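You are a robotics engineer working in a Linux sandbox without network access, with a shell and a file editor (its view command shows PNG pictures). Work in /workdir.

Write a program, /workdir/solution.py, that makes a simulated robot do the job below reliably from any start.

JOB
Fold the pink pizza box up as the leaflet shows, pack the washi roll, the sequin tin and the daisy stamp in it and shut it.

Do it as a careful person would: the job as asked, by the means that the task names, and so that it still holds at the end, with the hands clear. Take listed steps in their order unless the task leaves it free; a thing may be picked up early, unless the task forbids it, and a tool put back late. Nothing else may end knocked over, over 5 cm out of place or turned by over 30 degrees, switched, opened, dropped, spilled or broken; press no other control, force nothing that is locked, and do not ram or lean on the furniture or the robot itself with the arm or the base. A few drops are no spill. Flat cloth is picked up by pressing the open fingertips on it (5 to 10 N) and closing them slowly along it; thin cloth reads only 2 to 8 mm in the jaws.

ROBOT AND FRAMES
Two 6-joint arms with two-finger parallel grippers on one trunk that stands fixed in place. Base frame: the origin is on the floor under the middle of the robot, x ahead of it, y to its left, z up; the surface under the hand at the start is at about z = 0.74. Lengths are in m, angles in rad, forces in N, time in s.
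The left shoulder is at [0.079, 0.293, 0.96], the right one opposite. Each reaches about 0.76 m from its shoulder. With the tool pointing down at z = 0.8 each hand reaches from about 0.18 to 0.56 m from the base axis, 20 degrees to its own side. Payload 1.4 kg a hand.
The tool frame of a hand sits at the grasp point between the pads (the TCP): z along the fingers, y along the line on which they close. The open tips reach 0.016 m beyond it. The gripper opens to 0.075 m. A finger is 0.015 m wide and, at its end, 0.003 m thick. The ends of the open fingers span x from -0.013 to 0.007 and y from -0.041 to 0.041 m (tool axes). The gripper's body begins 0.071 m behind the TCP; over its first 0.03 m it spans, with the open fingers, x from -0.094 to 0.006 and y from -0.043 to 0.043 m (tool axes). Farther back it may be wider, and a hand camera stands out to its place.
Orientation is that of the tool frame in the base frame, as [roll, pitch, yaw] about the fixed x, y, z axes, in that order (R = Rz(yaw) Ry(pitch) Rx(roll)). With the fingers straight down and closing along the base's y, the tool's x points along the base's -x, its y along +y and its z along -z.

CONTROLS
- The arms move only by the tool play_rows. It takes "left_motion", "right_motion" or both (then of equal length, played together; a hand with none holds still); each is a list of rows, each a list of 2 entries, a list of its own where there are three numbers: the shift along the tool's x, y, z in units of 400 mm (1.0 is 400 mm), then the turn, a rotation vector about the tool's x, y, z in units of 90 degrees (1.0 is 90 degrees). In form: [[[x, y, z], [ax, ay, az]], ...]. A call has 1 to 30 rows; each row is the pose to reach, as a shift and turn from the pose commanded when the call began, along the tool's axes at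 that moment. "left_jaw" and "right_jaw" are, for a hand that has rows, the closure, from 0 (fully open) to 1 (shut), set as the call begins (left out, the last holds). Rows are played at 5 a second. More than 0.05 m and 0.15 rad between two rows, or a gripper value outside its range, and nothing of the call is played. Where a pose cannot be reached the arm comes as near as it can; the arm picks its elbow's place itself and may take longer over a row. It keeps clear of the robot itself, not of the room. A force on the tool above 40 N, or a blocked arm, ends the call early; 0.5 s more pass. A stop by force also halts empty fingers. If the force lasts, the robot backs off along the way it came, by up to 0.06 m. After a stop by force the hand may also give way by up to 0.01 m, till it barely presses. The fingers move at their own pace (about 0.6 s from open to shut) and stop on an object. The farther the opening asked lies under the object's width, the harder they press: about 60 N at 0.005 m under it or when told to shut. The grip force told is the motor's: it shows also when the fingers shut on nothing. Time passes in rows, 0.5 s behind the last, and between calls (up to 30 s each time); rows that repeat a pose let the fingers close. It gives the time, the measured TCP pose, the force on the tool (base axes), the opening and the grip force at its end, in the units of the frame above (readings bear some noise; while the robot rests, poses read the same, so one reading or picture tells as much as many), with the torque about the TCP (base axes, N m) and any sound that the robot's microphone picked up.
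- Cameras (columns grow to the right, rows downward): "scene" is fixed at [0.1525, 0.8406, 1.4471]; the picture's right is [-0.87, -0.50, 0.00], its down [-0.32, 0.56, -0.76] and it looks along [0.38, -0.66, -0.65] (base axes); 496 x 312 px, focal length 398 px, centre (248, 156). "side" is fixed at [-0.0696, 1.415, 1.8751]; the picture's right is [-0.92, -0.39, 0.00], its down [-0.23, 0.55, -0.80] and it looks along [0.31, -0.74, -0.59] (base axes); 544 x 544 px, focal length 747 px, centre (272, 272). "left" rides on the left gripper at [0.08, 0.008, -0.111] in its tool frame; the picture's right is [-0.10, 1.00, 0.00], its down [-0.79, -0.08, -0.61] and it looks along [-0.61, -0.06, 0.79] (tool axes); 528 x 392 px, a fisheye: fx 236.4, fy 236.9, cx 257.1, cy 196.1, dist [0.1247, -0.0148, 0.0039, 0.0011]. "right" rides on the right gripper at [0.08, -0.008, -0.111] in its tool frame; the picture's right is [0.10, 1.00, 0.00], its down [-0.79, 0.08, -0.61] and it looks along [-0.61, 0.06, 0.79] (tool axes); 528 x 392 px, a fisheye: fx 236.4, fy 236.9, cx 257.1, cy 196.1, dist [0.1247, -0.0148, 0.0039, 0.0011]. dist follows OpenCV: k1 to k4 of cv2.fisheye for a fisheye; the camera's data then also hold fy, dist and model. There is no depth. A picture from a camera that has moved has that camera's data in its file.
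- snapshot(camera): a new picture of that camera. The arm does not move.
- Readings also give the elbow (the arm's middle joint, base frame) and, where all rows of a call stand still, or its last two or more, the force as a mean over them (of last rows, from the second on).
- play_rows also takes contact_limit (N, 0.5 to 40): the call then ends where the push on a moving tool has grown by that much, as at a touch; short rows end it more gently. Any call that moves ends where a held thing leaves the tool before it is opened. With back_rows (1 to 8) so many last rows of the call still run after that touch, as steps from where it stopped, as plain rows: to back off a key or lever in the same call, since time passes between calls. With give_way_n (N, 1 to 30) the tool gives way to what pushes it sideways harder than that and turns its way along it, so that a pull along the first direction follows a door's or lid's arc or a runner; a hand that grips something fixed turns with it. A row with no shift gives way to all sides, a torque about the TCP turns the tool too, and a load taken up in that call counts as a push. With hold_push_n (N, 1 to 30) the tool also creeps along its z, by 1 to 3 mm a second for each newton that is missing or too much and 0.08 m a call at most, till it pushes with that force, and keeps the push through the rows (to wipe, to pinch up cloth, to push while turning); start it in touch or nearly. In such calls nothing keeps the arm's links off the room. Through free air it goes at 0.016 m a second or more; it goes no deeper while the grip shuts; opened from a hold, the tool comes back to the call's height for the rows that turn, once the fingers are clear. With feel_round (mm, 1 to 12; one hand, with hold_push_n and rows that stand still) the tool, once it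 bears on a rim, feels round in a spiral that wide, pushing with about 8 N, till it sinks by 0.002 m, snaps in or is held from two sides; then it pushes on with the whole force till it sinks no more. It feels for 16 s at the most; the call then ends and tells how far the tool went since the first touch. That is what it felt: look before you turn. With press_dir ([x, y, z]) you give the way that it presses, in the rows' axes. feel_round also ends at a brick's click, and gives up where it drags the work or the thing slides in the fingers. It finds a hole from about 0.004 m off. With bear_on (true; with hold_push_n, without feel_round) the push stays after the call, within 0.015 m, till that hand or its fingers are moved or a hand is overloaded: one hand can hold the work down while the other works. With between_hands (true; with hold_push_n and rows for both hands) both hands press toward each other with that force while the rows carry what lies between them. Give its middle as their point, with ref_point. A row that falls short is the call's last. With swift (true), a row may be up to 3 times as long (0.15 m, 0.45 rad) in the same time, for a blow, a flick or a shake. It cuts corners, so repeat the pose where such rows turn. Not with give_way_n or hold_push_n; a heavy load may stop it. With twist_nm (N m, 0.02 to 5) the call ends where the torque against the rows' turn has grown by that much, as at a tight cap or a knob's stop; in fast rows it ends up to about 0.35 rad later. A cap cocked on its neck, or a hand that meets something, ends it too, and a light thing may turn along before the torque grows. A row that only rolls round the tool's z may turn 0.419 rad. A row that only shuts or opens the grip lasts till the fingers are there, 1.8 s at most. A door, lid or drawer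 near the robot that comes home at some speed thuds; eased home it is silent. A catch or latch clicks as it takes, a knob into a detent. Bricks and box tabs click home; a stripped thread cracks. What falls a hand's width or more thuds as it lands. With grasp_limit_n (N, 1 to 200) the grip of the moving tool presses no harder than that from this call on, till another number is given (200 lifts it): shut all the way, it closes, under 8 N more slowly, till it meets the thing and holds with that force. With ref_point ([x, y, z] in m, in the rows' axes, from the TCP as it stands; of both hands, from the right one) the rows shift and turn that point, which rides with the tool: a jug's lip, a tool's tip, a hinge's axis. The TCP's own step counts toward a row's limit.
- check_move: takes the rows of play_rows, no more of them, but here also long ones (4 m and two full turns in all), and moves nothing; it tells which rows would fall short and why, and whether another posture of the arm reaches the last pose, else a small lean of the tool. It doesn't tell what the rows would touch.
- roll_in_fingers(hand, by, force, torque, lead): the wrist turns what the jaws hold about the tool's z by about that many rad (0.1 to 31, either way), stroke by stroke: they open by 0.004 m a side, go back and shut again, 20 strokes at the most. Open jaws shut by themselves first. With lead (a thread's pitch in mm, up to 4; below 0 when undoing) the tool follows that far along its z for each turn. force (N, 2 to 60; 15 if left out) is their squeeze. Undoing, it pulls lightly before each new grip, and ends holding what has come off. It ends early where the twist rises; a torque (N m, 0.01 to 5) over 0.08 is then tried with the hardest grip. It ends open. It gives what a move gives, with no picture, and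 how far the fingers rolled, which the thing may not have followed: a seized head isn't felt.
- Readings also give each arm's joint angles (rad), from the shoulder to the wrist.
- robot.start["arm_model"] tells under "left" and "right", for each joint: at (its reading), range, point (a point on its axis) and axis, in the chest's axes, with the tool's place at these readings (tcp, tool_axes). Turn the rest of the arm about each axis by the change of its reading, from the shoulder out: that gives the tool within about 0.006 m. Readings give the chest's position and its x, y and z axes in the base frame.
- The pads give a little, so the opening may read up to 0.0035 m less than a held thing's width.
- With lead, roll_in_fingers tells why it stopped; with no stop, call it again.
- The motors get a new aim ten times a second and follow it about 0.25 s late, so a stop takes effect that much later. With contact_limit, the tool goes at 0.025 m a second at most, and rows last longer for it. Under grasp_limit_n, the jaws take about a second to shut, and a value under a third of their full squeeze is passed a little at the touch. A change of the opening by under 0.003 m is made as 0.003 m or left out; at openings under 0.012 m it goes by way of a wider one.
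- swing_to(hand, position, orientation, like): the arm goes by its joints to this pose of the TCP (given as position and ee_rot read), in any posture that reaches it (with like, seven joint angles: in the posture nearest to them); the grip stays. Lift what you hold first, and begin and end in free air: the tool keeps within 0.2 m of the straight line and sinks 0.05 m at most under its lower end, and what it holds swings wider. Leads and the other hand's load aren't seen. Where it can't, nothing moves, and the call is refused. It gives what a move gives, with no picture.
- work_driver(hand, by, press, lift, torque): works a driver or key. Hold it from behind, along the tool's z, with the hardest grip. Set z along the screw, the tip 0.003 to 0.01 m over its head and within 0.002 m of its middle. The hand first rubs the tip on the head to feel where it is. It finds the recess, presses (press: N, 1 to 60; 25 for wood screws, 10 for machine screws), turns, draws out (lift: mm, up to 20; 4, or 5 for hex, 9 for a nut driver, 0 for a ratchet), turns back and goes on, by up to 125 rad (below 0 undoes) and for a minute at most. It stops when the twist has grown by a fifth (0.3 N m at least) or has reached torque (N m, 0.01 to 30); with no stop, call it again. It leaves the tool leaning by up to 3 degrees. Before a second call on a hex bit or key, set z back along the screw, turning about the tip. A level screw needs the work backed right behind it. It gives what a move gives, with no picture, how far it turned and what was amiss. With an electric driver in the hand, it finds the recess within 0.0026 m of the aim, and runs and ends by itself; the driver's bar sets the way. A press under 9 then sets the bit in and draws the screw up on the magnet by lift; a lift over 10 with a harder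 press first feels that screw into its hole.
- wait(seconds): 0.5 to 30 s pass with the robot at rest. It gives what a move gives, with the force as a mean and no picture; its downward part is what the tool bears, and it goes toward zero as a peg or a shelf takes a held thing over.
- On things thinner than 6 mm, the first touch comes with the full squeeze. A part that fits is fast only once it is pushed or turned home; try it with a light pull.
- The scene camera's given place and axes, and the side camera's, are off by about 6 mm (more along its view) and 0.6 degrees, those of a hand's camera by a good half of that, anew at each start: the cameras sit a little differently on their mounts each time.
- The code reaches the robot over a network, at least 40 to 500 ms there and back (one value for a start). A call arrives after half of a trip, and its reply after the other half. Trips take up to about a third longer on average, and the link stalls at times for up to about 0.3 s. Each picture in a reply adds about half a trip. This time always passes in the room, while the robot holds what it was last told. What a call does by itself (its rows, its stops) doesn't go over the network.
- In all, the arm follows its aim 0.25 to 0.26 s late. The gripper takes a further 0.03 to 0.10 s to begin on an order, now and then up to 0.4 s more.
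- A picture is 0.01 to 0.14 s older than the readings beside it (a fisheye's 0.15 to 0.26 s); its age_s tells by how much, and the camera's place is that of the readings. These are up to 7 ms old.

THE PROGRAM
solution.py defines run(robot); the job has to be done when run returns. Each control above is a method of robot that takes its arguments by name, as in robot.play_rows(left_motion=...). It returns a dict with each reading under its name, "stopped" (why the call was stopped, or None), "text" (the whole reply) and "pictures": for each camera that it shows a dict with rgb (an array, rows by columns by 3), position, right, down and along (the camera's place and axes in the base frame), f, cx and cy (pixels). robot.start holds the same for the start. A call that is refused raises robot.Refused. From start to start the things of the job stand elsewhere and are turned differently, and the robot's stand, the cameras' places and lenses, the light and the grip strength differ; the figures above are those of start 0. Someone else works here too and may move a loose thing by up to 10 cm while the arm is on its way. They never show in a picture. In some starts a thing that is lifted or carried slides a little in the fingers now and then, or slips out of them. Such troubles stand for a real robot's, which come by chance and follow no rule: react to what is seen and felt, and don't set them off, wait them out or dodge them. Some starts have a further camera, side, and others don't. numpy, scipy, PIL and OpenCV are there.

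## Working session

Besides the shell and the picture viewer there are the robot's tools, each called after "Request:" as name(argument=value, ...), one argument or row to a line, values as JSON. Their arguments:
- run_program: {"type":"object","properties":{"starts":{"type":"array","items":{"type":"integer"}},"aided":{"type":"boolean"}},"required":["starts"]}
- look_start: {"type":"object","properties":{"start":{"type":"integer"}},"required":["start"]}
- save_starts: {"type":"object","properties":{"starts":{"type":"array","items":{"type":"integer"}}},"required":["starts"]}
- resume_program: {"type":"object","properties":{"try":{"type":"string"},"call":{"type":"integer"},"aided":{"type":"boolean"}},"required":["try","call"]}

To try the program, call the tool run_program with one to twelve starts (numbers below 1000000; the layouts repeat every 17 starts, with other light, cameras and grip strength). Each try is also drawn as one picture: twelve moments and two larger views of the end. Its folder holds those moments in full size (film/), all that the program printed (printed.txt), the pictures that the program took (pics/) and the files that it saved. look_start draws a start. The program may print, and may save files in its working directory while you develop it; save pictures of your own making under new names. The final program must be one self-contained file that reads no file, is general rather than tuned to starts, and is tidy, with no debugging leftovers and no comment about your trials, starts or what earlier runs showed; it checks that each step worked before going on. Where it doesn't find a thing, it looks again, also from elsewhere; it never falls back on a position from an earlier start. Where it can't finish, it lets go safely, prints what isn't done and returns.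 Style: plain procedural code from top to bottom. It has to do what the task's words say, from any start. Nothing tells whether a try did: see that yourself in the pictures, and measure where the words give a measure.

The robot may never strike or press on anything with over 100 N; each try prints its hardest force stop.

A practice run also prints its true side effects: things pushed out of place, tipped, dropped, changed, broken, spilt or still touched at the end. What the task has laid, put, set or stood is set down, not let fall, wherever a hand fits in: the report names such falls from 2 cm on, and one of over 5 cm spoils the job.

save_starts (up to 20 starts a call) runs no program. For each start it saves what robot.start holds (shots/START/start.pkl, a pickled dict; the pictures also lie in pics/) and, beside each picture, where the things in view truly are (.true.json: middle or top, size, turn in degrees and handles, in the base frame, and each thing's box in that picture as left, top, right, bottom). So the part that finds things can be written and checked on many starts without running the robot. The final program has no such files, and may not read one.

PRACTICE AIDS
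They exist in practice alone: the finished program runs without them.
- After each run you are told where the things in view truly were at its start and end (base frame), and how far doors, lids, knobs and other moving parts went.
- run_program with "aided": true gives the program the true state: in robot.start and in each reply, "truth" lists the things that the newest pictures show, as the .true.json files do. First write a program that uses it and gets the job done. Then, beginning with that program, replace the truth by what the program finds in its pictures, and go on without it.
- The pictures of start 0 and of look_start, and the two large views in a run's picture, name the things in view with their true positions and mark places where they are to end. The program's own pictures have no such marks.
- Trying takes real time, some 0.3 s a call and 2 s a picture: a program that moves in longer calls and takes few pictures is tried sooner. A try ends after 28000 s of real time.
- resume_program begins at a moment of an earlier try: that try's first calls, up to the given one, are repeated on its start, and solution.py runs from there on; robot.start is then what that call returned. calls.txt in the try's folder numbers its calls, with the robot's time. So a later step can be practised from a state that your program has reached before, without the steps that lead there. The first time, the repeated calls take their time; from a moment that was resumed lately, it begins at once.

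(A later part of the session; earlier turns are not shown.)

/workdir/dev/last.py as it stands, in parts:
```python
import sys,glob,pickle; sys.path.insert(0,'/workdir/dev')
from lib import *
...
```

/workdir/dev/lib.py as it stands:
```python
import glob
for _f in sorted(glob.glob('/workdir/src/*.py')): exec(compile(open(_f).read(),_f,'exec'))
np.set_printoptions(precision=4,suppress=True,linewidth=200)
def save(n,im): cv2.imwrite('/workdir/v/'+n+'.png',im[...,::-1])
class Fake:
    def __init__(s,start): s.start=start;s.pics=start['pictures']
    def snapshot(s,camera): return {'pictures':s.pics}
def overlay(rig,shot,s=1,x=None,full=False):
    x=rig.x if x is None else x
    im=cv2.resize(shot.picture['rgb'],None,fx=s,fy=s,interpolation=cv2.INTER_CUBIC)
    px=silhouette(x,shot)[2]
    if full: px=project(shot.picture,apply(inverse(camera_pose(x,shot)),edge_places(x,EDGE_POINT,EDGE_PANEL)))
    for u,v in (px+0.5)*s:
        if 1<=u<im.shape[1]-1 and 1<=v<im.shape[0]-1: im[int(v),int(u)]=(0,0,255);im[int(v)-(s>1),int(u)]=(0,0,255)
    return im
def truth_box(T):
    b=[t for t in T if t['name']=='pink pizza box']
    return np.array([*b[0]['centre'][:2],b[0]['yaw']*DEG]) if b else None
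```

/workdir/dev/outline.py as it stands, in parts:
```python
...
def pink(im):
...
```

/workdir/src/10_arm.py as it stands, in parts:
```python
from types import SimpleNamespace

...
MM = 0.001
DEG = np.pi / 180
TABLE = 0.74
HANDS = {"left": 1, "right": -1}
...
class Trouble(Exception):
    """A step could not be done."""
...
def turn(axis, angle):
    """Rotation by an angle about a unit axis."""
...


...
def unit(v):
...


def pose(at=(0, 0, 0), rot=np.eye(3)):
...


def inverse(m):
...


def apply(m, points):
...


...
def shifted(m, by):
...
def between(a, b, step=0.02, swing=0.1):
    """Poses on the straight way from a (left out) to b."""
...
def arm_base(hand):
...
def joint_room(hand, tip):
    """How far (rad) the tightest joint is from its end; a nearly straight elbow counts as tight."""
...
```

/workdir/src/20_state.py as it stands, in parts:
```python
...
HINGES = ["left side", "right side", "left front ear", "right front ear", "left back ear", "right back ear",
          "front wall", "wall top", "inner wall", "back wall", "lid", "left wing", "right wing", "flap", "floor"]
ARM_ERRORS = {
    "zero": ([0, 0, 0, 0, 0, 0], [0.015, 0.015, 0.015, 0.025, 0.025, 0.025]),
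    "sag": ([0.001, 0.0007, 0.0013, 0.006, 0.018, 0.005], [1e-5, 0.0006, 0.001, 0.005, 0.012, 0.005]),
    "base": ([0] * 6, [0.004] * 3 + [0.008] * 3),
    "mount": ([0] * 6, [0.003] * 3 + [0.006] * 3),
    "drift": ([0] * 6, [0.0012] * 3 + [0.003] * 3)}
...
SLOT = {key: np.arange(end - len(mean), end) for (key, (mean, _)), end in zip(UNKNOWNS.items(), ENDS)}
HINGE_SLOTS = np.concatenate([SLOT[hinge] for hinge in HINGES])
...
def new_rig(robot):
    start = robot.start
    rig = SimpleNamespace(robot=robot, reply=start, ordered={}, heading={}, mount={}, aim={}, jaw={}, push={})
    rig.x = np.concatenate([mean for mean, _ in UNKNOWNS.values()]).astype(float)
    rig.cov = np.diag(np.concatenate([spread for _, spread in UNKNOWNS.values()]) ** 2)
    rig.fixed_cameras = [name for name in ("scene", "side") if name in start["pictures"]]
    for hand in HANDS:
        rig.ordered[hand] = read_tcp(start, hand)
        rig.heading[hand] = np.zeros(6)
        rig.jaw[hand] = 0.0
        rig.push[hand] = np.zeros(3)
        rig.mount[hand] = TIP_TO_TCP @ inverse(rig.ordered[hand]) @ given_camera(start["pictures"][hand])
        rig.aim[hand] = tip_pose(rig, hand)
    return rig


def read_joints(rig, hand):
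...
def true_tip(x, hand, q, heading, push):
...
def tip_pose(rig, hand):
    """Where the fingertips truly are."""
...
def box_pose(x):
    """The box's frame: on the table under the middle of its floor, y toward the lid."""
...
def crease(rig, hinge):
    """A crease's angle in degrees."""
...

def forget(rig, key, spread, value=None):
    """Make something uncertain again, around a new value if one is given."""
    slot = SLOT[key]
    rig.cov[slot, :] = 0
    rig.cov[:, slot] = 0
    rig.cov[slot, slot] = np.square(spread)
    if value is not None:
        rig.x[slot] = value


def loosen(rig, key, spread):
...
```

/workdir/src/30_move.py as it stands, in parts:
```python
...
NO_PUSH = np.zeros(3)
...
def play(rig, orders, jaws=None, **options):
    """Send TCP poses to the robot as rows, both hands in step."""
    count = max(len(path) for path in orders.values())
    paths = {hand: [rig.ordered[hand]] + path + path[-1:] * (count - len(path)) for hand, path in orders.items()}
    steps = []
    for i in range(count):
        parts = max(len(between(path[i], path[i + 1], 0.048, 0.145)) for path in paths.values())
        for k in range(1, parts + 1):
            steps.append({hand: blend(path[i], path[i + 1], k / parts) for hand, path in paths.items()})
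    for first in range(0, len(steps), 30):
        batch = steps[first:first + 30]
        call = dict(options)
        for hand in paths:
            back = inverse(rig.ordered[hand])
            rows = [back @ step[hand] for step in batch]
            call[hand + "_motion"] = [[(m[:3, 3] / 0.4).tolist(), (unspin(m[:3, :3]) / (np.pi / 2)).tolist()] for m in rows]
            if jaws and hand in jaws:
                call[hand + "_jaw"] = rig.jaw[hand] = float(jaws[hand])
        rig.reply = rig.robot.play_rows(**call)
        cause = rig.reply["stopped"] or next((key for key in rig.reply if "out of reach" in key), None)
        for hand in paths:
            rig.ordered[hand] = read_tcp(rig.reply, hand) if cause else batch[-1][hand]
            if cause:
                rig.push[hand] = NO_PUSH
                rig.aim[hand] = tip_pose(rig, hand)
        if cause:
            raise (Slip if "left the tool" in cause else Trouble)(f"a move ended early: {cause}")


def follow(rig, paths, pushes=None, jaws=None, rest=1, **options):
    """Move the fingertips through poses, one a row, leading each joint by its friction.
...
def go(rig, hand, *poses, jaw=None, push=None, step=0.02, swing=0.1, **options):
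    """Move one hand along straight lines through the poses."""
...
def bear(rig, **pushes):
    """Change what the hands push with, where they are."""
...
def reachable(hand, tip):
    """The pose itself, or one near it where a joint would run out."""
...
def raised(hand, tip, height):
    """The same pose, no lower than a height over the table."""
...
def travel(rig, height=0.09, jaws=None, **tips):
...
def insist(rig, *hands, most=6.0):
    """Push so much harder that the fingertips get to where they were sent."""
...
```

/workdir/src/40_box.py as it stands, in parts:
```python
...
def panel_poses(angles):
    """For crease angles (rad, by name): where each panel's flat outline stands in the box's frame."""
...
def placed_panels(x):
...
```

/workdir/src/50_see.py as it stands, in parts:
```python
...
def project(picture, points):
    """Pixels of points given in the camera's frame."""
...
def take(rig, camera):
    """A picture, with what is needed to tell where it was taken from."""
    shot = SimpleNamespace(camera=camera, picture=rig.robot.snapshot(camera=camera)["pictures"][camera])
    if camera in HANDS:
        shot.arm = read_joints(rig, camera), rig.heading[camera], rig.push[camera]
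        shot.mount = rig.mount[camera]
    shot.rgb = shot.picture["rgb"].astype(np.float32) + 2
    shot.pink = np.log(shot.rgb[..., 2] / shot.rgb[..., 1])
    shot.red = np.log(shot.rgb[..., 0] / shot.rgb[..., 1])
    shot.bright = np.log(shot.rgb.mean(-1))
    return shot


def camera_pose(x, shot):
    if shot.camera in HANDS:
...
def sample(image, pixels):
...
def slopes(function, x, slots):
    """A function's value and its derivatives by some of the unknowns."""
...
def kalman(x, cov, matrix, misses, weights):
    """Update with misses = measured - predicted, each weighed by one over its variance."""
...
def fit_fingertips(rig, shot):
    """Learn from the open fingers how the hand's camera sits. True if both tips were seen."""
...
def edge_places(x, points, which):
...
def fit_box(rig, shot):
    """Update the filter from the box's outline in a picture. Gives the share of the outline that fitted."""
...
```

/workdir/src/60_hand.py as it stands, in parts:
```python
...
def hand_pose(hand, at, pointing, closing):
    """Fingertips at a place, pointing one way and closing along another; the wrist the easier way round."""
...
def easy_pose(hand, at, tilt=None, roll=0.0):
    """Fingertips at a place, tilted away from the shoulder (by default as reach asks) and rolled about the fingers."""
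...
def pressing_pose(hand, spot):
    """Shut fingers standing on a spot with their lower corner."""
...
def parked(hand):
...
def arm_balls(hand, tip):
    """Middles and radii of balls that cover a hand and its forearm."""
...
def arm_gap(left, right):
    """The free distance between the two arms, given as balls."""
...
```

View /workdir/v/a.png

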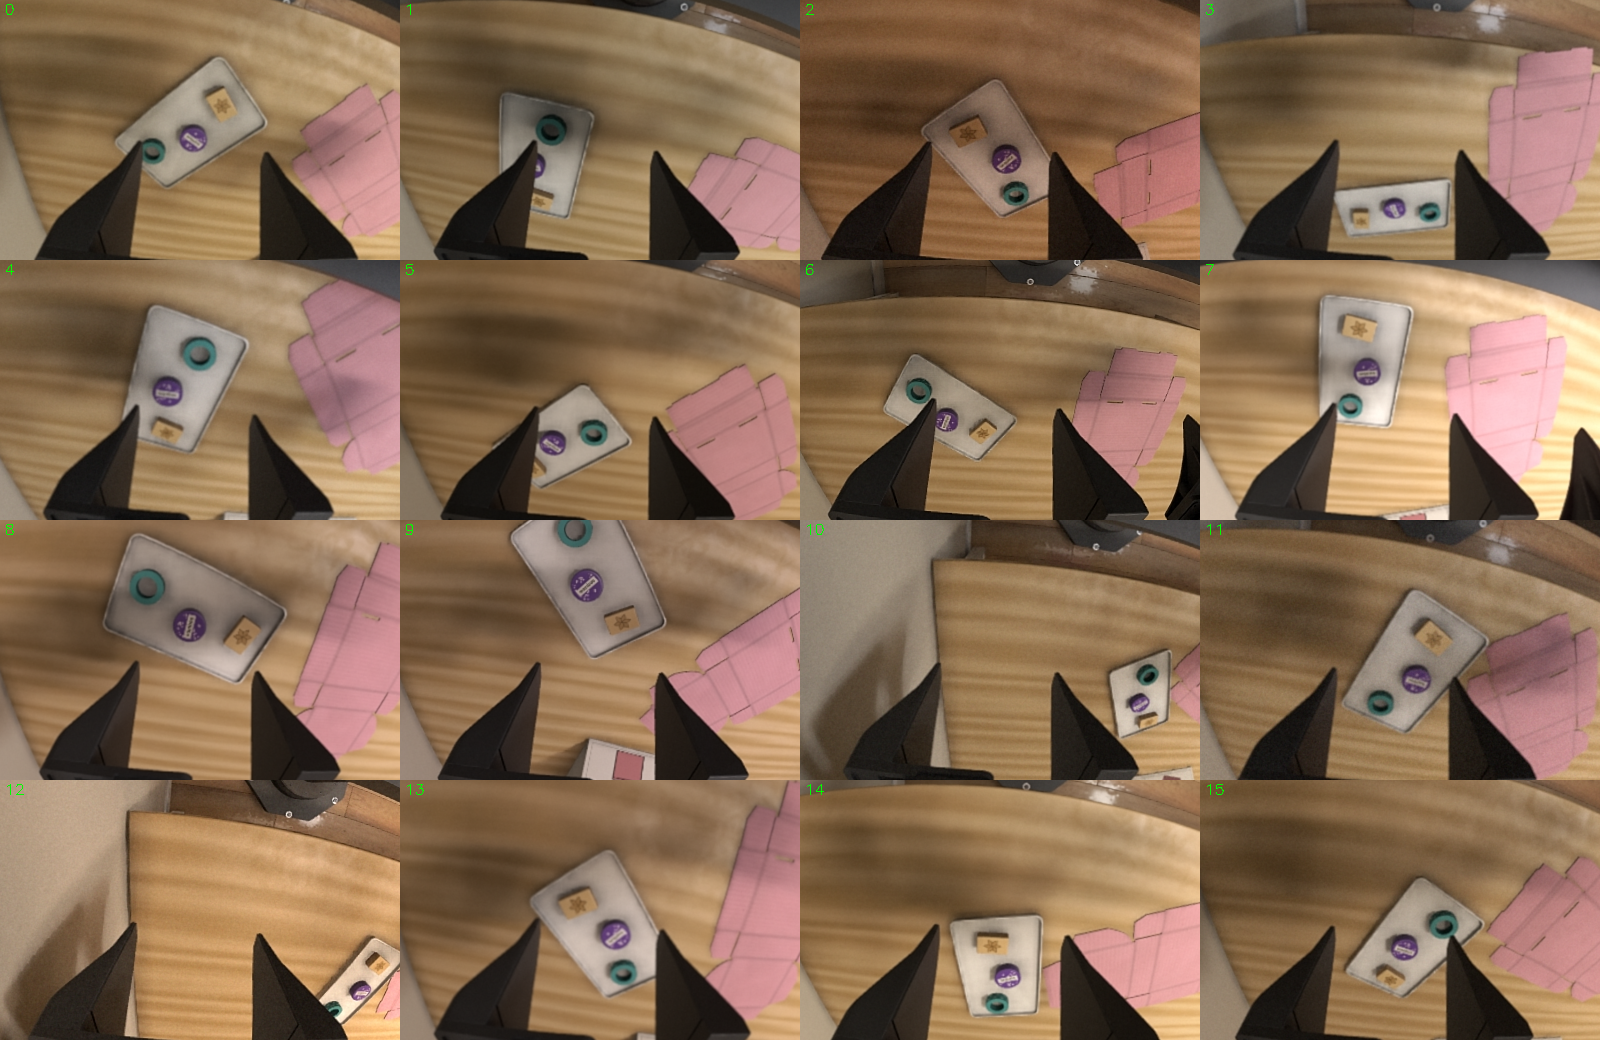

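```bash
cd /workdir && mkdir -p old && cp -r src old/src_069 && python3 - <<'E'
import re
def sub(f,a,b,n=1):
    s=open(f).read(); assert a in s,(f,a); open(f,'w').write(s.replace(a,b,n))
sub('src/10_arm.py','from types import SimpleNamespace','from contextlib import suppress\nfrom types import SimpleNamespace')
sub('src/20_state.py','''def forget(rig''','''def on_box(rig, x, y, z):
    """The place in the room of a point given in mm in the box's frame."""
    return apply(box_pose(rig.x), np.array([x, y, z]) * MM)


def bent(rig, angles, place=None):
    """The unknowns with some creases at other angles, and perhaps the box at another place (angles in degrees)."""
    x = rig.x.copy()
    for hinge, angle in angles.items():
        x[SLOT[hinge]] = angle * DEG
    if place is not None:
        x[SLOT["box"]] += way_to(rig, place)
    return x


def way_to(rig, place):
    """Shift and shortest turn from where the box lies to a place (x, y, yaw in degrees)."""
    way = np.array(place) * (1, 1, DEG) - rig.x[SLOT["box"]]
    way[2] = (way[2] + np.pi) % (2 * np.pi) - np.pi
    return way


def forget(rig''')
sub('src/50_see.py','''    shot.bright = np.log(shot.rgb.mean(-1))
''','''    shot.bright = np.log(shot.rgb.mean(-1))
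    magenta = gaussian_filter(shot.pink + shot.red, 1)
    card, wood = (magenta > 0.2) & (shot.pink < 0.2), (magenta < -0.04) & (shot.pink < -0.18)
    shot.votes = (shot.bright > 3.8) * (1.0 * card - wood)
''')
E
cat > src/62_look.py <<'E'
# ---------------------------------------------------------------- looking

CELL = 0.004
GOOD_FIT = 0.5


def face_points(x):
    """Points spread evenly over all panels, in the box's frame."""
    panels = panel_poses(dict(zip(HINGES, x[HINGE_SLOTS])))
    grid = np.mgrid[-120:121:12, -163:281:12, :1].reshape(3, -1).T * MM
    points = []
    for name, outline in OUTLINES.items():
        contour = outline[:, :2].astype(np.float32)
        points += [apply(panels[name], p) for p in grid if cv2.pointPolygonTest(contour, tuple(p[:2]), False) >= 0]
    return np.array(points)


def box_votes(x, shot, places):
    """For places in the room: 1 where the picture shows pink there, -1 where it shows wood, else 0."""
    seen = apply(inverse(camera_pose(x, shot)), places)
    return np.nan_to_num(sample(shot.votes, project(shot.picture, seen))) * (seen[..., 2] > 0.02)


def search_box(rig, shots, reach, swing):
    """Try all places within a reach and a turn of the believed one, and take the one that is most pink."""
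    here, points = rig.x[SLOT["box"]].copy(), face_points(rig.x)
    half, margin = int(reach / CELL), int(0.33 / CELL)
    steps = np.arange(-half - margin, half + margin + 1) * CELL
    grid = np.stack(np.meshgrid(here[0] + steps, here[1] + steps, [TABLE], indexing="ij"), -1)[:, :, 0]
    levels = np.round(points[:, 2] / 0.008).astype(int)
    maps = {level: sum(box_votes(rig.x, shot, grid + Z * level * 0.008) for shot in shots).astype(np.float32)
            for level in set(levels)}
    best = (-np.inf, here)
    for yaw in here[2] + np.arange(-swing, swing + 1e-6, 2.5 * DEG):
        cells = np.round(points @ turn(Z, yaw).T / CELL).astype(int) + margin
        total = sum(maps[level][i:i + 2 * half + 1, j:j + 2 * half + 1] for level, (i, j, _) in zip(levels, cells))
        i, j = np.unravel_index(total.argmax(), total.shape)
        if total[i, j] > best[0]:
            best = (total[i, j], [here[0] + (i - half) * CELL, here[1] + (j - half) * CELL, yaw])
    if best[0] > 0.2 * len(points):
        forget(rig, "box", [0.008, 0.008, 0.05], best[1])


def covered(x, shots):
    """The pink pixels less the wooden ones that the box would cover in the pictures."""
    places, total = edge_places(x, EDGE_POINT, EDGE_PANEL), 0
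    for shot in shots:
        pixels = np.clip(project(shot.picture, apply(inverse(camera_pose(x, shot)), places)), -2000, 2000)
        mask = np.zeros(shot.votes.shape, np.uint8)
        for number in range(len(PANELS)):
            cv2.fillPoly(mask, [np.round(pixels[EDGE_PANEL == number]).astype(np.int32)], 1)
        total += shot.votes[mask > 0].sum()
    return total


def search_crease(rig, shots, hinge):
    """Try a crease at all angles. True if one far from the believed angle explains the pictures better."""
    believed = crease(rig, hinge)
    best = max(range(0, 130, 4), key=lambda angle: covered(bent(rig, {hinge: angle}), shots) - 5 * abs(angle - believed))
    if abs(best - believed) > 8:
        forget(rig, hinge, 4 * DEG, best * DEG)
    return abs(best - believed) > 8


def fit_all(rig, shots, creases):
    """Fit the box in pictures, with some creases in doubt. Nothing is learnt unless it fits well."""
    before = rig.x.copy(), rig.cov.copy()
    share = max([fit_box(rig, shot) for shot in shots])
    if any([search_crease(rig, shots, hinge) for hinge in creases]):
        share = max([fit_box(rig, shot) for shot in shots])
    if share < GOOD_FIT:
        rig.x, rig.cov = before
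    return share >= GOOD_FIT


def look(rig, *cameras, creases=(), moved=0.004):
    """Find the box in new pictures: where it is believed to be or, failing that, round about."""
    loosen(rig, "box", np.array([1, 1, 6]) * moved)
    for hinge in creases:
        loosen(rig, hinge, 4 * DEG)
    shots = [take(rig, camera) for camera in cameras]
    if moved < 0.02 and fit_all(rig, shots, creases):
        return
    shots += [take(rig, camera) for camera in rig.fixed_cameras if camera not in cameras]
    search_box(rig, shots, 0.14, 0.8)
    if not fit_all(rig, shots, creases):
        raise Trouble("the box wasn't where it was looked for")


def look_from(rig, height=0.14, creases=(), moved=0.004, **places):
    """Open the hands, take them to some places and find the box with their cameras."""
    travel(rig, height, {hand: 0 for hand in places}, **{hand: easy_pose(hand, at) for hand, at in places.items()})
    look(rig, *places, creases=creases, moved=moved)


def find_box(rig, creases=()):
    """Search the whole table for the box, with the hands out of the way and then from other places."""
    for left, right in (((0.3, 0.45, 0.95), (0.3, -0.2, 0.95)), ((0.3, 0.3, 1.02), (0.3, -0.05, 1.02))):
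        travel(rig, 0.21, {"left": 0, "right": 0}, left=easy_pose("left", left, 0), right=easy_pose("right", right, 0))
        shots = [take(rig, camera) for camera in (*rig.fixed_cameras, *HANDS)]
        rig.x[SLOT["box"]] = 0.42, 0.18, 0
        search_box(rig, shots, 0.3, np.pi)
        if fit_all(rig, shots, creases):
            return True
    raise Trouble("the box is nowhere to be seen")


def learn_arms(rig):
    """Show each hand's camera the box from several postures, which tells that arm's errors."""
    for hand in ("right", "left"):
        for tilt, roll, height in ((20, 0, 0.16), (30, -60, 0.10), (35, 50, 0.08), (25, 0, 0.07)):
            middle = box_pose(rig.x)[:3, 3]
            out = middle - arm_base(hand)
            spot = middle - unit(out * [1, 1, 0]) * max(0.06, np.hypot(out[0], out[1]) - 0.52)
            spot[0] = max(spot[0], 0.3)
            travel(rig, 0.07, **{hand: easy_pose(hand, spot + Z * height, tilt, roll)})
            if height > 0.15:
                fit_fingertips(rig, take(rig, hand))
            look(rig, hand, moved=0)
        travel(rig, **{hand: parked(hand)})
    return True
E
cat > src/65_drag.py <<'E'
# ---------------------------------------------------------------- sliding the flat blank about

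TRAY_LINE, LEAFLET_LINE, EDGE_LINE = 0.075, 0.64, 0.30
DRAG_PUSH = 5.0
DRAG_SPOTS = np.array([(0, y, 2.8) for y in (-140, -95, -45, 0, 45, 93, 140, 185, 225)]
                      + [(x, y, 2.8) for x in (-95, 95) for y in (-45, 0, 45)]) * MM


def frame_at(place):
    return pose((place[0], place[1], TABLE), turn(Z, place[2]))


def slide_path(rig, way):
    """Places (x, y, yaw) along a way: first away from the tray and the leaflet, then round, then in."""
    here = rig.x[SLOT["box"]].copy()
    corners = apply(inverse(box_pose(rig.x)), edge_places(rig.x, EDGE_POINT, EDGE_PANEL))
    marks = [here]
    for place in np.linspace(here, here + way, int(abs(way[2]) / 0.1) + 2):
        spread = apply(frame_at(place), corners)
        marks.append(place + [min(LEAFLET_LINE - spread[:, 0].max(), 0), max(TRAY_LINE - spread[:, 1].min(), 0), 0])
    places = [here]
    for place in np.vstack([np.linspace(a, b, 50) for a, b in zip(marks, marks[1:])]):
        if np.linalg.norm((place - places[-1]) * [1, 1, 0.15]) > 0.008:
            places.append(place)
    return places[1:19]


def pick_spots(rig, places):
    """The spots for the two hands that take the box farthest along the places, and how far that is."""
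    frames = [box_pose(rig.x)] + [frame_at(place) for place in places]
    balls = {hand: [] for hand in HANDS}
    for hand in HANDS:
        for spot in DRAG_SPOTS:
            balls[hand].append([])
            for frame in frames:
                at = apply(frame, spot)
                tip = pressing_pose(hand, at)
                if at[0] < EDGE_LINE or joint_room(hand, tip) < 0.1:
                    break
                balls[hand][-1].append(arm_balls(hand, tip))
    best = (0, 0, None, None)
    for left, left_balls in zip(DRAG_SPOTS, balls["left"]):
        for right, right_balls in zip(DRAG_SPOTS, balls["right"]):
            gaps = [arm_gap(a, b) for a, b in zip(left_balls, right_balls)]
            count = np.argmax(np.array(gaps + [0]) < 0.035) - 1
            apart = np.linalg.norm(left - right)
            if apart > 0.11 and (count, -abs(apart - 0.2)) > best[:2]:
                best = (count, -abs(apart - 0.2), left, right)
    if best[0] < 1:
        raise Trouble("the box lies where the two hands can't slide it")
    return {"left": best[2], "right": best[3]}, best[0]


def slide_once(rig, way):
    """Press on the blank with both hands and slide it along a way as far as they can go. It lags behind them."""
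    places = slide_path(rig, way + np.clip(0.5 * way, (-0.03, -0.03, -0.2), (0.03, 0.03, 0.2)))
    chosen, count = pick_spots(rig, places)
    frames = [box_pose(rig.x)] + [frame_at(place) for place in places[:count]]
    down = {hand: pressing_pose(hand, apply(frames[0], spot)) for hand, spot in chosen.items()}
    travel(rig, jaws={"left": 1, "right": 1}, **{hand: shifted(tip, 0.015 * Z) for hand, tip in down.items()})
    follow(rig, {hand: between(rig.aim[hand], tip, 0.004) for hand, tip in down.items()})
    bear(rig, left=-DRAG_PUSH * Z, right=-DRAG_PUSH * Z)
    paths, pushes = {}, {}
    for hand, spot in chosen.items():
        track = np.array([apply(frame, spot) for frame in frames])
        moves = np.diff(track, axis=0)
        paths[hand] = [pressing_pose(hand, at) for at in track[1:]]
        pushes[hand] = DRAG_PUSH * (0.6 * moves / (np.linalg.norm(moves, axis=1)[:, None] + 0.001) - Z)
    follow(rig, paths, pushes)
    bear(rig, left=-DRAG_PUSH * Z, right=-DRAG_PUSH * Z)
    bear(rig, left=NO_PUSH, right=NO_PUSH)
    follow(rig, {hand: between(rig.aim[hand], raised(hand, rig.aim[hand], 0.11), 0.012) for hand in HANDS},
           jaws={"left": 0, "right": 0})
    rig.x[SLOT["box"]] += 0.7 * (places[count - 1] - rig.x[SLOT["box"]])
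    look(rig, "left", "right", moved=0.03)


def slide_to(rig, place):
    for _ in range(12):
        way = way_to(rig, place)
        if np.hypot(way[0], way[1]) < 0.018 and abs(way[2]) < 7 * DEG:
            return
        slide_once(rig, way)
    raise Trouble("the blank doesn't follow the fingers")
E
cat > src/70_fold.py <<'E'
# ---------------------------------------------------------------- working on panels

JAW_SPAN = 0.075
SET_SHARE = 0.59


def jaw_for(gap):
    return 1 - gap / JAW_SPAN


def states(a, b, step=4 * DEG):
    """The box's states on the way from a (left out) to b."""
    change = np.abs(b - a)
    count = int(max(change[HINGE_SLOTS].max() / step, (change[SLOT["box"]] / (0.01, 0.01, 0.06)).max())) + 1
    return np.linspace(a, b, count + 1)[1:]


def grip_on(panel, at, pointing, side, depth=0.0):
    """A hand's pose on a panel, in the flat blank's frame (mm); side tells which way round the hand is."""
    z = unit([*pointing, 0])
    axes = np.array([np.cross(side * Z, z), side * Z, z]).T
    return SimpleNamespace(panel=panel, pose=pose(np.array([*at, depth]) * MM, axes))


def gripping(x, grip):
    return placed_panels(x)[grip.panel] @ grip.pose


def backed(tip, distance):
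    return tip @ pose((0, 0, -distance))


def bend(rig, grips, angles, place=None, push=None):
    """With hands that pinch its panels, take the box to new crease angles and perhaps to another place."""
    way = states(rig.x, bent(rig, angles, place))
    pushes = None if push is None else {hand: push for hand in grips}
    follow(rig, {hand: [gripping(x, grip) for x in way] for hand, grip in grips.items()}, pushes, rest=2)
    rig.x[SLOT["box"]], rig.x[HINGE_SLOTS] = way[-1][SLOT["box"]], way[-1][HINGE_SLOTS]


def set_jaw(rig, hand, gap, rows=5):
    follow(rig, {hand: [rig.aim[hand]]}, jaws={hand: jaw_for(gap)}, rest=rows)


def shut_on_card(rig, hand):
    set_jaw(rig, hand, 0)
    if rig.reply[hand + "_finger_gap"] < 0.0008:
        raise Trouble("the card wasn't between the fingers")


def pinch(rig, hand, grip, height=0.09):
    """Come down on a panel's edge and shut the fingers on it."""
    tip = gripping(rig.x, grip)
    travel(rig, height, jaws={hand: jaw_for(0.04)}, **{hand: backed(tip, 0.04)})
    go(rig, hand, tip, step=0.006)
    shut_on_card(rig, hand)


def let_go(rig, hand, back=0.04):
    bear(rig, **{hand: NO_PUSH})
    set_jaw(rig, hand, 0.03, 3)
    go(rig, hand, reachable(hand, backed(rig.aim[hand], back)), step=0.01)


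def hold_down(rig, hand, spot, force):
    """Press shut fingers on a spot (mm, in the box's frame)."""
    tip = pressing_pose(hand, on_box(rig, *spot, 2.8))
    travel(rig, jaws={hand: 1}, **{hand: shifted(tip, 0.015 * Z)})
    go(rig, hand, tip, step=0.004)
    bear(rig, **{hand: -force * Z})


def lift_off(rig, hand, height=0.09):
    bear(rig, **{hand: NO_PUSH})
    go(rig, hand, raised(hand, rig.aim[hand], height), step=0.012)


def shovel(hand, at, inward, lean, gap=0.0):
    """The hand leaning back from a level direction, with its lower fingertip at a place."""
    pointing = inward * np.sin(lean * DEG) - Z * np.cos(lean * DEG)
    upward = inward * np.cos(lean * DEG) + Z * np.sin(lean * DEG)
    return hand_pose(hand, at + upward * gap / 2, pointing, upward)


def felt(rig, hand, point, height):
    """Learn from a touch that a point of the hand is at a known height."""
    arm = read_joints(rig, hand), rig.heading[hand], rig.push[hand]
    slots = np.concatenate([SLOT[hand, name] for name in ARM_ERRORS])
    expected, matrix = slopes(lambda x: apply(true_tip(x, hand, *arm), point)[2:], rig.x, slots)
    loosen(rig, (hand, "drift"), [0, 0, 0.003, 0, 0, 0])
    rig.x, rig.cov = kalman(rig.x, rig.cov, matrix, height - expected, np.array([0.0005 ** -2]))


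def get_under(rig, hand, edge, inward):
    """Raise a flat edge by friction with one corner of a fingertip, and swing the other corner under it."""
    gap = 0.03
    plain = shovel(hand, edge, inward, 20, gap)[:3, :3]
    along = np.cross(Z, inward)
    corner = np.array([-0.006, -np.sign(plain[:, 1] @ inward) * gap / 2, 0])
    side = np.sign(plain[:, 0] @ along)

    def placed(ahead, up, roll, yaw, lean=0):
        rot = turn(along, -lean * DEG) @ turn(Z, side * yaw * DEG) @ turn(inward, -side * roll * DEG) @ plain
        return pose(edge + (ahead * inward + up * Z) * MM - rot @ corner, rot)

    travel(rig, jaws={hand: jaw_for(gap)}, **{hand: placed(-14, 14, 0, 15)})
    go(rig, hand, placed(-12, 0, 0, 15), step=0.005, push=-4 * Z, rest=2)
    felt(rig, hand, corner, TABLE + 0.001)
    go(rig, hand, placed(0, 0, 0, 15), step=0.003, push=4 * inward - 3 * Z)
    marks = np.array([[0, 0, 0, 0, 15, 0, 4, -3], [3, 0, 0, 0, 15, 0, 7.5, -2], [12, 0, 15, 20, 15, 0, 7.5, 0],
                      [20, 0, 15, 20, -20, 0, 7.5, 0], [27, 5, 15, 20, -20, 30, 3, 0], [29, 10, 15, 20, -20, 30, 2, 0]])
    rows = np.array([np.interp(np.arange(1, 30), marks[:, 0], column) for column in marks.T[1:]]).T
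    follow(rig, {hand: [placed(*row[:5]) for row in rows]}, {hand: rows[:, 5:] @ [inward, Z]})


def outer_face(x, panel, spot):
    """The place of a spot (mm, in the flat blank's frame) on a panel's outer face, and the way into that face."""
    frame = placed_panels(x)[panel]
    return apply(frame, (spot[0] * MM, spot[1] * MM, -BOARD / 2)), frame[:3, 2]


def sweep(rig, hand, panel, spots, angles, inward, leans, force, gap=0.035):
    """Push a panel round with the lower fingertip on its outer face, from a first spot and lean to a last."""
    way = states(rig.x, bent(rig, angles))
    path, pushes = [], []
    for k, (x, spot, lean) in enumerate(zip(way, np.linspace(spots[0], spots[-1], len(way)), np.linspace(*leans, len(way)))):
        at, normal = outer_face(x, panel, spot)
        path.append(shovel(hand, at, inward, lean, gap))
        pushes.append(rig.push[hand] + (force * normal - rig.push[hand]) * min((k + 1) / 3, 1))
    follow(rig, {hand: path}, {hand: pushes}, {hand: jaw_for(gap)})
    rig.x[HINGE_SLOTS] = way[-1][HINGE_SLOTS]


def reach_of(rig, hand, grip, hinge, angle):
    """How far toward an angle a hand can turn a panel in one grip."""
    reached = crease(rig, hinge)
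    for x in states(rig.x, bent(rig, {hinge: angle})):
        if joint_room(hand, gripping(x, grip)) < 0.05:
            break
        reached = float(x[SLOT[hinge][0]]) / DEG
    return reached


def side_grip(marks):
    """The left hand's grip on the left side, the way round that suits some states of the box best."""
    grips = [grip_on("left side", (-108, 0), (1, 0), side) for side in (1, -1)]
    return max(grips, key=lambda grip: min(joint_room("left", gripping(x, grip)) for x in marks))


def take_by_side(rig, *places):
    """Pinch the left side and slide the box by it through some places."""
    grip = side_grip([rig.x] + [bent(rig, {}, place) for place in places])
    pinch(rig, "left", grip)
    lifted = SimpleNamespace(panel=grip.panel, pose=backed(grip.pose, 0.002))
    for place in places:
        bend(rig, {"left": lifted}, {}, place)
E
cat > src/80_steps.py <<'E'
# ---------------------------------------------------------------- the leaflet's steps
# Each step is one attempt, and tells whether it worked. Folded card springs back, so each crease
# is bent past its place and held there. The places (x, y, yaw) are where the hands can do a step.

SIDES_PLACE = (0.35, 0.21, -90)
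FRONT_EARS_WAY = [(0.35, 0.3, -100), (0.41, 0.375, -154)]
BACK_EARS_WAY = [(0.35, 0.34, -120), (0.35, 0.33, -60), (0.37, 0.33, -10)]
ROLL_PLACE = (0.34, 0.175, 3)
BACK_WALL_PLACE = (0.465, 0.172, 31)
LID_PLACE = (0.42, 0.17, 8)
FRONT_GRIP = grip_on("front wall", (0, -97), (-np.sin(28 * DEG) * -1, np.cos(28 * DEG)), 1, 3.3)


def look_down(rig, *creases, moved=0.004):
    look_from(rig, 0.1, creases, moved, left=(0.33, 0.36, 0.87), right=(0.33, 0.03, 0.87))


def lies_at(rig, place, within=0.012):
    return np.linalg.norm(way_to(rig, place) * (1, 1, 0.15)) < within


def carry(rig, way):
    """Slide the box by its left side along a way of places, unless it already lies at the last."""
    if not lies_at(rig, way[-1]):
        nearest = np.argmin([abs(way_to(rig, place)[2]) for place in way])
        take_by_side(rig, *way[nearest:])
        let_go(rig, "left")
        look_down(rig, moved=0.005)


def fold_left_side(rig):
    slide_to(rig, SIDES_PLACE)
    grip = side_grip([bent(rig, {"left side": angle}) for angle in (35, 143)])
    if crease(rig, "left side") < 30:
        hold_down(rig, "right", (95, 5), 22)
        get_under(rig, "left", on_box(rig, -124.8, 5, 0), box_pose(rig.x)[:3, 0])
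        rig.x = bent(rig, {"left side": 35})
        go(rig, "left", gripping(rig.x, grip), swing=0.05, step=0.004, push=NO_PUSH)
        lift_off(rig, "right")
        travel(rig, right=parked("right"))
        shut_on_card(rig, "left")
    else:
        pinch(rig, "left", grip)
    bend(rig, {"left": grip}, {"left side": 143}, push=-3 * Z)
    rig.robot.wait(seconds=10)
    bend(rig, {"left": grip}, {"left side": 84}, push=-3 * Z)
    let_go(rig, "left")
    look_down(rig, "left side", moved=0.01)
    return 74 < crease(rig, "left side") < 100


def fold_right_side(rig):
    take_by_side(rig, SIDES_PLACE)
    travel(rig, jaws={"right": 0}, right=easy_pose("right", on_box(rig, 130, 0, 90), 30))
    bear(rig, left=-18 * Z)
    look(rig, "right", moved=0.005)
    inward = -box_pose(rig.x)[:3, 0]
    if crease(rig, "right side") < 20:
        get_under(rig, "right", on_box(rig, 124.8, 0, 0), inward)
        rig.x = bent(rig, {"right side": 15})
    else:
        travel(rig, jaws={"right": jaw_for(0.03)}, right=shovel("right", on_box(rig, 140, 0, 10), inward, 55, 0.03))
    go(rig, "right", shovel("right", on_box(rig, 110, 0, 8), inward, 55, 0.03), swing=0.05, step=0.004, push=NO_PUSH)
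    let_go(rig, "left")
    hold_down(rig, "left", (-25, 0), 16)
    for angle, leans, force in ((60, (55, 50), 4), (100, (50, 45), 4), (130, (45, 40), 4.5), (145, (40, 40), 7)):
        sweep(rig, "right", "right side", [(112, 0)], {"right side": angle}, inward, leans, force, 0.03)
    rig.robot.wait(seconds=10)
    sweep(rig, "right", "right side", [(112, 0)], {"right side": 65}, inward, (40, 40), 0, 0.03)
    lift_off(rig, "right")
    lift_off(rig, "left")
    rig.x = bent(rig, {"right side": 83})
    look_down(rig, "right side", moved=0.008)
    return 74 < crease(rig, "right side") < 100


def fold_ear(rig, ear, way, held):
    carry(rig, way)
    across, along = (-1 if "left" in ear else 1), (-1 if "front" in ear else 1)
    grip = grip_on(ear, (across * 109, along * 103), (-across, 0), -1)
    hold_down(rig, "right", held, 4)
    angle = reach_of(rig, "left", grip, ear, 148)
    pinch(rig, "left", grip)
    bend(rig, {"left": grip}, {ear: angle})
    rig.robot.wait(seconds=8)
    bend(rig, {"left": grip}, {ear: angle * SET_SHARE})
    let_go(rig, "left")
    lift_off(rig, "right")
    look_down(rig, ear)
    return 72 < crease(rig, ear) < 105


def raise_front_wall(rig):
    carry(rig, BACK_EARS_WAY)
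    inward = box_pose(rig.x)[:3, 1]
    hold_down(rig, "left", (0, 20), 20)
    if crease(rig, "front wall") < 12:
        get_under(rig, "right", on_box(rig, 0, -169.3, 0), inward)
        rig.x = bent(rig, {"front wall": 8})
    else:
        travel(rig, jaws={"right": jaw_for(0.03)}, right=shovel("right", on_box(rig, 0, -185, 12), inward, 50, 0.03))
    go(rig, "right", shovel("right", on_box(rig, 0, -155, 12), inward, 50, 0.03), step=0.004, swing=0.06, push=NO_PUSH)
    for angle, leans, force in ((40, (50, 50), 2.2), (70, (50, 45), 2.2), (92, (45, 45), 3)):
        sweep(rig, "right", "inner wall", [(0, -152)], {"front wall": angle}, inward, leans, force)
    rig.robot.wait(seconds=8)
    sweep(rig, "right", "inner wall", [(0, -152)], {"front wall": 48}, inward, (45, 50), 0)
    go(rig, "right", shifted(rig.aim["right"], -0.04 * inward))
    lift_off(rig, "left", 0.12)
    rig.x = bent(rig, {"front wall": 52})
    look_from(rig, creases=["front wall"], left=(0.33, 0.42, 0.89), right=(0.33, 0.0, 0.89))
    return crease(rig, "front wall") > 35


def eased(hand, tip):
    """The pose tipped about the line of the jaws, to the side that spares the joints."""
    return max([tip @ pose(rot=turn(Y, side * 20 * DEG)) for side in (1, -1)], key=lambda m: joint_room(hand, m))


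def roll_inner_wall(rig):
    if not lies_at(rig, ROLL_PLACE, 0.02):
        travel(rig, 0.14, right=easy_pose("right", (0.33, -0.1, 0.89)))
        take_by_side(rig, ROLL_PLACE)
        let_go(rig, "left")
        look_from(rig, moved=0.005, left=(0.36, 0.32, 0.89), right=(0.33, -0.03, 0.89))
    inward, gap = box_pose(rig.x)[:3, 1], 0.046
    hold_down(rig, "left", (0, 105), 15)

    def rolling(wall, rolled, lean):
        top = min(0.65 * rolled, 95)
        x = bent(rig, {"front wall": wall, "wall top": top, "inner wall": rolled - top})
        return eased("right", shovel("right", outer_face(x, "inner wall", (0, -160))[0], inward, lean, -gap - 0.002))

    # The front wall's angle, how far the inner wall is rolled, the hand's lean, its push inward and down.
    marks = [(50, 0, 35, 0, 0), (90, 0, 30, 0.5, 0), (90, 30, 25, 3.2, 2.8), (90, 60, 20, 2, 5),
             (90, 80, 12, -1.5, 6), (90, 100, 6, -3.5, 5.5), (90, 135, 0, -4, 4)]
    travel(rig, 0.1, jaws={"right": jaw_for(gap)}, right=shifted(rolling(*marks[0][:3]), -0.03 * inward))
    go(rig, "right", rolling(*marks[0][:3]), step=0.008)
    for a, b in zip(marks, marks[1:]):
        rows = np.linspace(a, b, 9)[1:]
        follow(rig, {"right": [rolling(*row[:3]) for row in rows]}, {"right": rows[:, 3:] @ [inward, -Z]})
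    astride = eased("right", hand_pose("right", on_box(rig, 0, -55.6, 24), -Z, inward))
    go(rig, "right", astride, jaw=jaw_for(0.032), step=0.004, push=NO_PUSH, rest=2)
    lift_off(rig, "left")
    rig.heard = ""
    for repeat in range(4):
        if repeat:
            with suppress(Slip):
                set_jaw(rig, "right", 0.013, 4)
            with suppress(Slip):
                go(rig, "right", shifted(rig.aim["right"], -0.004 * Z), step=0.002, push=-3 * Z)
        with suppress(Slip):
            set_jaw(rig, "right", 0)
    squeezed = rig.reply["right_finger_gap"]
    bear(rig, right=NO_PUSH)
    set_jaw(rig, "right", 0.04)
    lift_off(rig, "right", 0.1)
    square = ["front wall", "wall top", "inner wall", "left side", "right side", "left front ear", "right front ear"]
    for hinge in square:
        forget(rig, hinge, 1.5 * DEG, 90 * DEG)
    look_from(rig, creases=["front wall"], moved=0.012, left=(0.36, 0.32, 0.89), right=(0.33, -0.03, 0.89))
    return "click" in rig.heard and 0.005 < squeezed < 0.012 and crease(rig, "front wall") > 80


def hold_front(rig):
    """Have the right hand pinch the front wall, if it doesn't already."""
    if rig.jaw["right"] < 1 or not 0.005 < rig.reply["right_finger_gap"] < 0.012:
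        pinch(rig, "right", FRONT_GRIP, 0.14)


def raise_back_wall(rig):
    front = {"right": FRONT_GRIP}
    hold_front(rig)
    bend(rig, front, {}, BACK_WALL_PLACE)
    look_from(rig, 0.1, left=(0.33, 0.4, 0.9))
    inward = -box_pose(rig.x)[:3, 1]
    bend(rig, front, {"floor": 6})
    travel(rig, 0.1, jaws={"left": jaw_for(0.05)}, left=shovel("left", on_box(rig, 0, 300, 9), inward, 50, 0.05))
    go(rig, "left", shovel("left", on_box(rig, 0, 268, 9), inward, 50, 0.05), step=0.006)
    bend(rig, front, {"floor": 0})
    rig.x = bent(rig, {"back wall": 3})
    sweep(rig, "left", "flap", [(0, 270)], {"back wall": 45}, inward, (50, 45), 1, 0.05)
    sweep(rig, "left", "flap", [(0, 270)], {"back wall": 95}, inward, (45, 45), 1, 0.025)
    rig.robot.wait(seconds=6)
    sweep(rig, "left", "flap", [(0, 270)], {"back wall": 45}, inward, (45, 35), 0, 0.025)
    go(rig, "left", backed(rig.aim["left"], 0.03), step=0.01)
    look_from(rig, 0.2, ["back wall"], left=(0.3, 0.36, 0.96))
    return crease(rig, "back wall") > 25


def look_at_lid(rig, *creases):
    travel(rig, 0.25, {"left": 0}, left=easy_pose("left", (0.36, 0.38, 1.0)))
    loosen(rig, "floor", 0.01)
    look(rig, "left", "right", creases=["back wall", *creases])


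def fold_on_lid(rig, grip, first, last, angle, least):
    """Fold a wing or the flap in. The right hand sets the box's place and pitch so that the left can follow."""
    grips = {"left": grip, "right": FRONT_GRIP}
    travel(rig, 0.25, {"left": 0}, left=easy_pose("left", (0.36, 0.38, 1.0)))
    hold_front(rig)
    bend(rig, {"right": FRONT_GRIP}, {"floor": first["floor"]}, first["place"])
    look_at_lid(rig)
    pinch(rig, "left", grip, 0.2)
    bend(rig, grips, {"floor": last["floor"], "back wall": last["back wall"], grip.panel: angle}, last["place"])
    rig.robot.wait(seconds=7)
    if grip.panel == "flap":
        bend(rig, grips, {"back wall": 42, "floor": 0, "flap": angle * SET_SHARE}, (0.43, 0.18, 8))
    else:
        bend(rig, grips, {"back wall": 42, grip.panel: angle * SET_SHARE})
    let_go(rig, "left")
    look_at_lid(rig, grip.panel)
    return crease(rig, grip.panel) > least


def fold_left_wing(rig):
    grip = grip_on("left wing", (-102, 212), (np.sin(33 * DEG), -np.cos(33 * DEG)), 1)
    return fold_on_lid(rig, grip, {"place": (0.479, 0.19, 32), "floor": 35},
                       {"place": (0.459, 0.19, 32), "floor": 9, "back wall": 34}, 152, 78)


def fold_right_wing(rig):
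    grip = grip_on("right wing", (102, 212), (-np.sin(35 * DEG), -np.cos(35 * DEG)), -1)
    return fold_on_lid(rig, grip, {"place": (0.402, 0.178, 61), "floor": 0},
                       {"place": (0.402, 0.178, 61), "floor": 0, "back wall": 54}, 152, 78)


def fold_flap(rig):
    grip = grip_on("flap", (0, 270), (np.sin(37 * DEG), -np.cos(37 * DEG)), -1)
    return fold_on_lid(rig, grip, {"place": (0.45, 0.21, 10), "floor": 10},
                       {"place": (0.45, 0.21, 10), "floor": 15, "back wall": 15}, 112, 45)


def set_box_down(rig, place):
    """Slide the box to a place by its front wall and let go of it."""
    hold_front(rig)
    bend(rig, {"right": FRONT_GRIP}, {"floor": 0}, place)
    let_go(rig, "right")
    forget(rig, "floor", 0.1 * DEG, 0)
    travel(rig, 0.14, {"right": 0}, right=easy_pose("right", (0.36, 0.0, 0.9)))
    look(rig, "left", "right", creases=["back wall"])


def shut_lid(rig):
    set_box_down(rig, LID_PLACE)
    forward_, backward = -box_pose(rig.x)[:3, 1], box_pose(rig.x)[:3, 1]

    def right_at(y, z, lean=48):
        return shovel("right", on_box(rig, 0, y, z), backward, lean)

    def left_at(y, z):
        return shovel("left", on_box(rig, 0, y, z), forward_, 40)

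    # The right hand holds the front wall down while the left swings the lid over.
    travel(rig, jaws={"right": 1}, right=right_at(-62, 62))
    go(rig, "right", right_at(-62, 51), step=0.003)
    bear(rig, right=-6 * Z)
    bear(rig, right=3 * backward - 12 * Z)
    rig.x = bent(rig, {"back wall": crease(rig, "back wall") - 8})
    behind = shovel("left", outer_face(rig.x, "lid", (0, 226))[0], forward_, 53)
    travel(rig, 0.2, {"left": 1}, left=shifted(behind, 0.05 * backward))
    go(rig, "left", behind, step=0.008)
    for angles, spots, leans, force in (({"back wall": 90}, (226, 187), (53, 50), 0.8), ({"lid": 30}, (187, 172), (50, 48), 1.8),
                                        ({"lid": 53}, (172, 167), (48, 42), 2.2)):
        sweep(rig, "left", "lid", [(0, y) for y in spots], angles, forward_, leans, force, 0)
    insist(rig, "left")

    # The right hand takes the lid over by its flap, and the left moves back to stand against the hinge.
    bear(rig, right=-5 * Z)
    bear(rig, right=NO_PUSH)
    go(rig, "right", right_at(-75, 58), right_at(-110, 80), right_at(-95, 130), right_at(-68, 122), step=0.012)
    go(rig, "right", right_at(-66, 106), step=0.004, push=-0.5 * Z)
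    go(rig, "left", shifted(rig.aim["left"], 0.015 * Z + 0.005 * backward), left_at(65, 72), left_at(61, 58),
       step=0.008, push=NO_PUSH)
    bear(rig, left=-1 * Z)

    # The flap is tucked in: the right fingertip's place, its push back and down, and the left's push down.
    for at, back, down, stay in (((-64, 96), 0.9, 0.8, 1.2), ((-61, 88), 1.9, 0.9, 1.7), ((-56, 81), 2.8, 0.8, 2.6),
                                 ((-52, 75), 3.0, 0.6, 3.2), ((-53, 64), 3.0, 0.6, 7), ((-54, 53), 3, 0.6, 10)):
        follow(rig, {"right": between(rig.aim["right"], right_at(*at), 0.003), "left": [rig.aim["left"]]},
               {"right": back * backward - down * Z, "left": back * forward_ - stay * Z})
    follow(rig, {"right": [right_at(*at) for at in np.linspace((-58, 55), (-85, 70), 6)], "left": [rig.aim["left"]] * 6},
           {"right": NO_PUSH, "left": -10 * Z})
    go(rig, "right", right_at(-80, 105), right_at(-40, 100, 35), step=0.012)
    go(rig, "right", right_at(-45, 51, 35), step=0.004, push=-3 * Z)
    bear(rig, right=-5 * Z)
    rig.robot.wait(seconds=8)
    lift_off(rig, "left", 0.15)
    lift_off(rig, "right", 0.15)
    rig.x = bent(rig, {"back wall": 90, "lid": 90, "flap": 90, "left wing": 90, "right wing": 90})
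    look_from(rig, creases=["lid"], left=(0.33, 0.36, 0.87), right=(0.33, -0.03, 0.87))
    return crease(rig, "lid") > 84
E
cat > src/90_run.py <<'E'
# ---------------------------------------------------------------- the job

STEPS = [
    ("find the box", find_box),
    ("learn how the arms sit", learn_arms),
    ("fold the left side up", fold_left_side),
    ("fold the right side up", fold_right_side),
    ("fold the left front ear in", lambda rig: fold_ear(rig, "left front ear", FRONT_EARS_WAY, (30, 180))),
    ("fold the right front ear in", lambda rig: fold_ear(rig, "right front ear", FRONT_EARS_WAY, (15, 185))),
    ("fold the left back ear in", lambda rig: fold_ear(rig, "left back ear", BACK_EARS_WAY, (45, -140))),
    ("fold the right back ear in", lambda rig: fold_ear(rig, "right back ear", BACK_EARS_WAY, (-45, -140))),
    ("fold the front wall up", raise_front_wall),
    ("roll the inner wall over", roll_inner_wall),
    ("fold the back wall up", raise_back_wall),
    ("fold the left wing in", fold_left_wing),
    ("fold the right wing in", fold_right_wing),
    ("fold the flap in", fold_flap),
    ("shut the lid", shut_lid)]


def withdraw(rig):
    """Stop pushing, let go and raise both hands."""
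    for hand in HANDS:
        with suppress(Trouble, rig.robot.Refused):
            rig.aim[hand] = reachable(hand, tip_pose(rig, hand))
            rig.push[hand] = NO_PUSH
            rig.ordered[hand] = rig.ordered[hand]
            set_jaw(rig, hand, max(0.03, rig.reply[hand + "_finger_gap"] + 0.012), 3)
        with suppress(Trouble, rig.robot.Refused):
            clear = reachable(hand, backed(rig.aim[hand], 0.04))
            go(rig, hand, clear, raised(hand, clear, 0.21), step=0.012)


def do_step(rig, what, step):
    """Try a step a few times, letting go and finding the box anew after a mishap."""
    lost = False
    for _ in range(4):
        try:
            if lost:
                find_box(rig, [hinge for hinge in HINGES if hinge in what])
            lost = False
            if step(rig):
                return True
            print(f"Tried to {what}, but it didn't hold.")
        except (Trouble, rig.robot.Refused) as trouble:
            print(f"Tried to {what}, but {trouble}.")
            withdraw(rig)
            lost = True
    return False


def run(robot):
    rig = new_rig(robot)
    for number, (what, step) in enumerate(STEPS):
        if not do_step(rig, what, step):
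            withdraw(rig)
            print("Not done: " + "; ".join(what for what, _ in STEPS[number:]) + ".")
            return
E
python3 - <<'E'
import sys;sys.path.insert(0,'/workdir/dev')
def sub(f,a,b,n=1):
    s=open(f).read(); assert a in s,(f,a); open(f,'w').write(s.replace(a,b,n))
sub('/workdir/src/30_move.py','''        cause = rig''','''        rig.heard += rig.reply.get("heard") or ""
        cause = rig''')
sub('/workdir/src/20_state.py','push={})','push={}, heard="")')
from lib import *
print(FRONT_GRIP.pose);print(pose((0,-.097,.0033),np.array([np.cross(Z,Y),Z,Y]).T@turn(Y,-28*DEG)))
import pickle
L=pickle.load(open('/workdir/runs/044_start14/log.pkl','rb'))
print([(e['n'],e['r']['heard']) for e in L if e['r'].get('heard')])
E
```

```text
[[-0.8829  0.      0.4695  0.    ]
 [ 0.4695  0.      0.8829 -0.097 ]
 [ 0.      1.      0.      0.0033]
 [ 0.      0.      0.      1.    ]]
[[-0.8829  0.      0.4695  0.    ]
 [ 0.4695  0.      0.8829 -0.097 ]
 [ 0.      1.      0.      0.0033]
 [ 0.      0.      0.      1.    ]]
[(266, 'click, click')]
```

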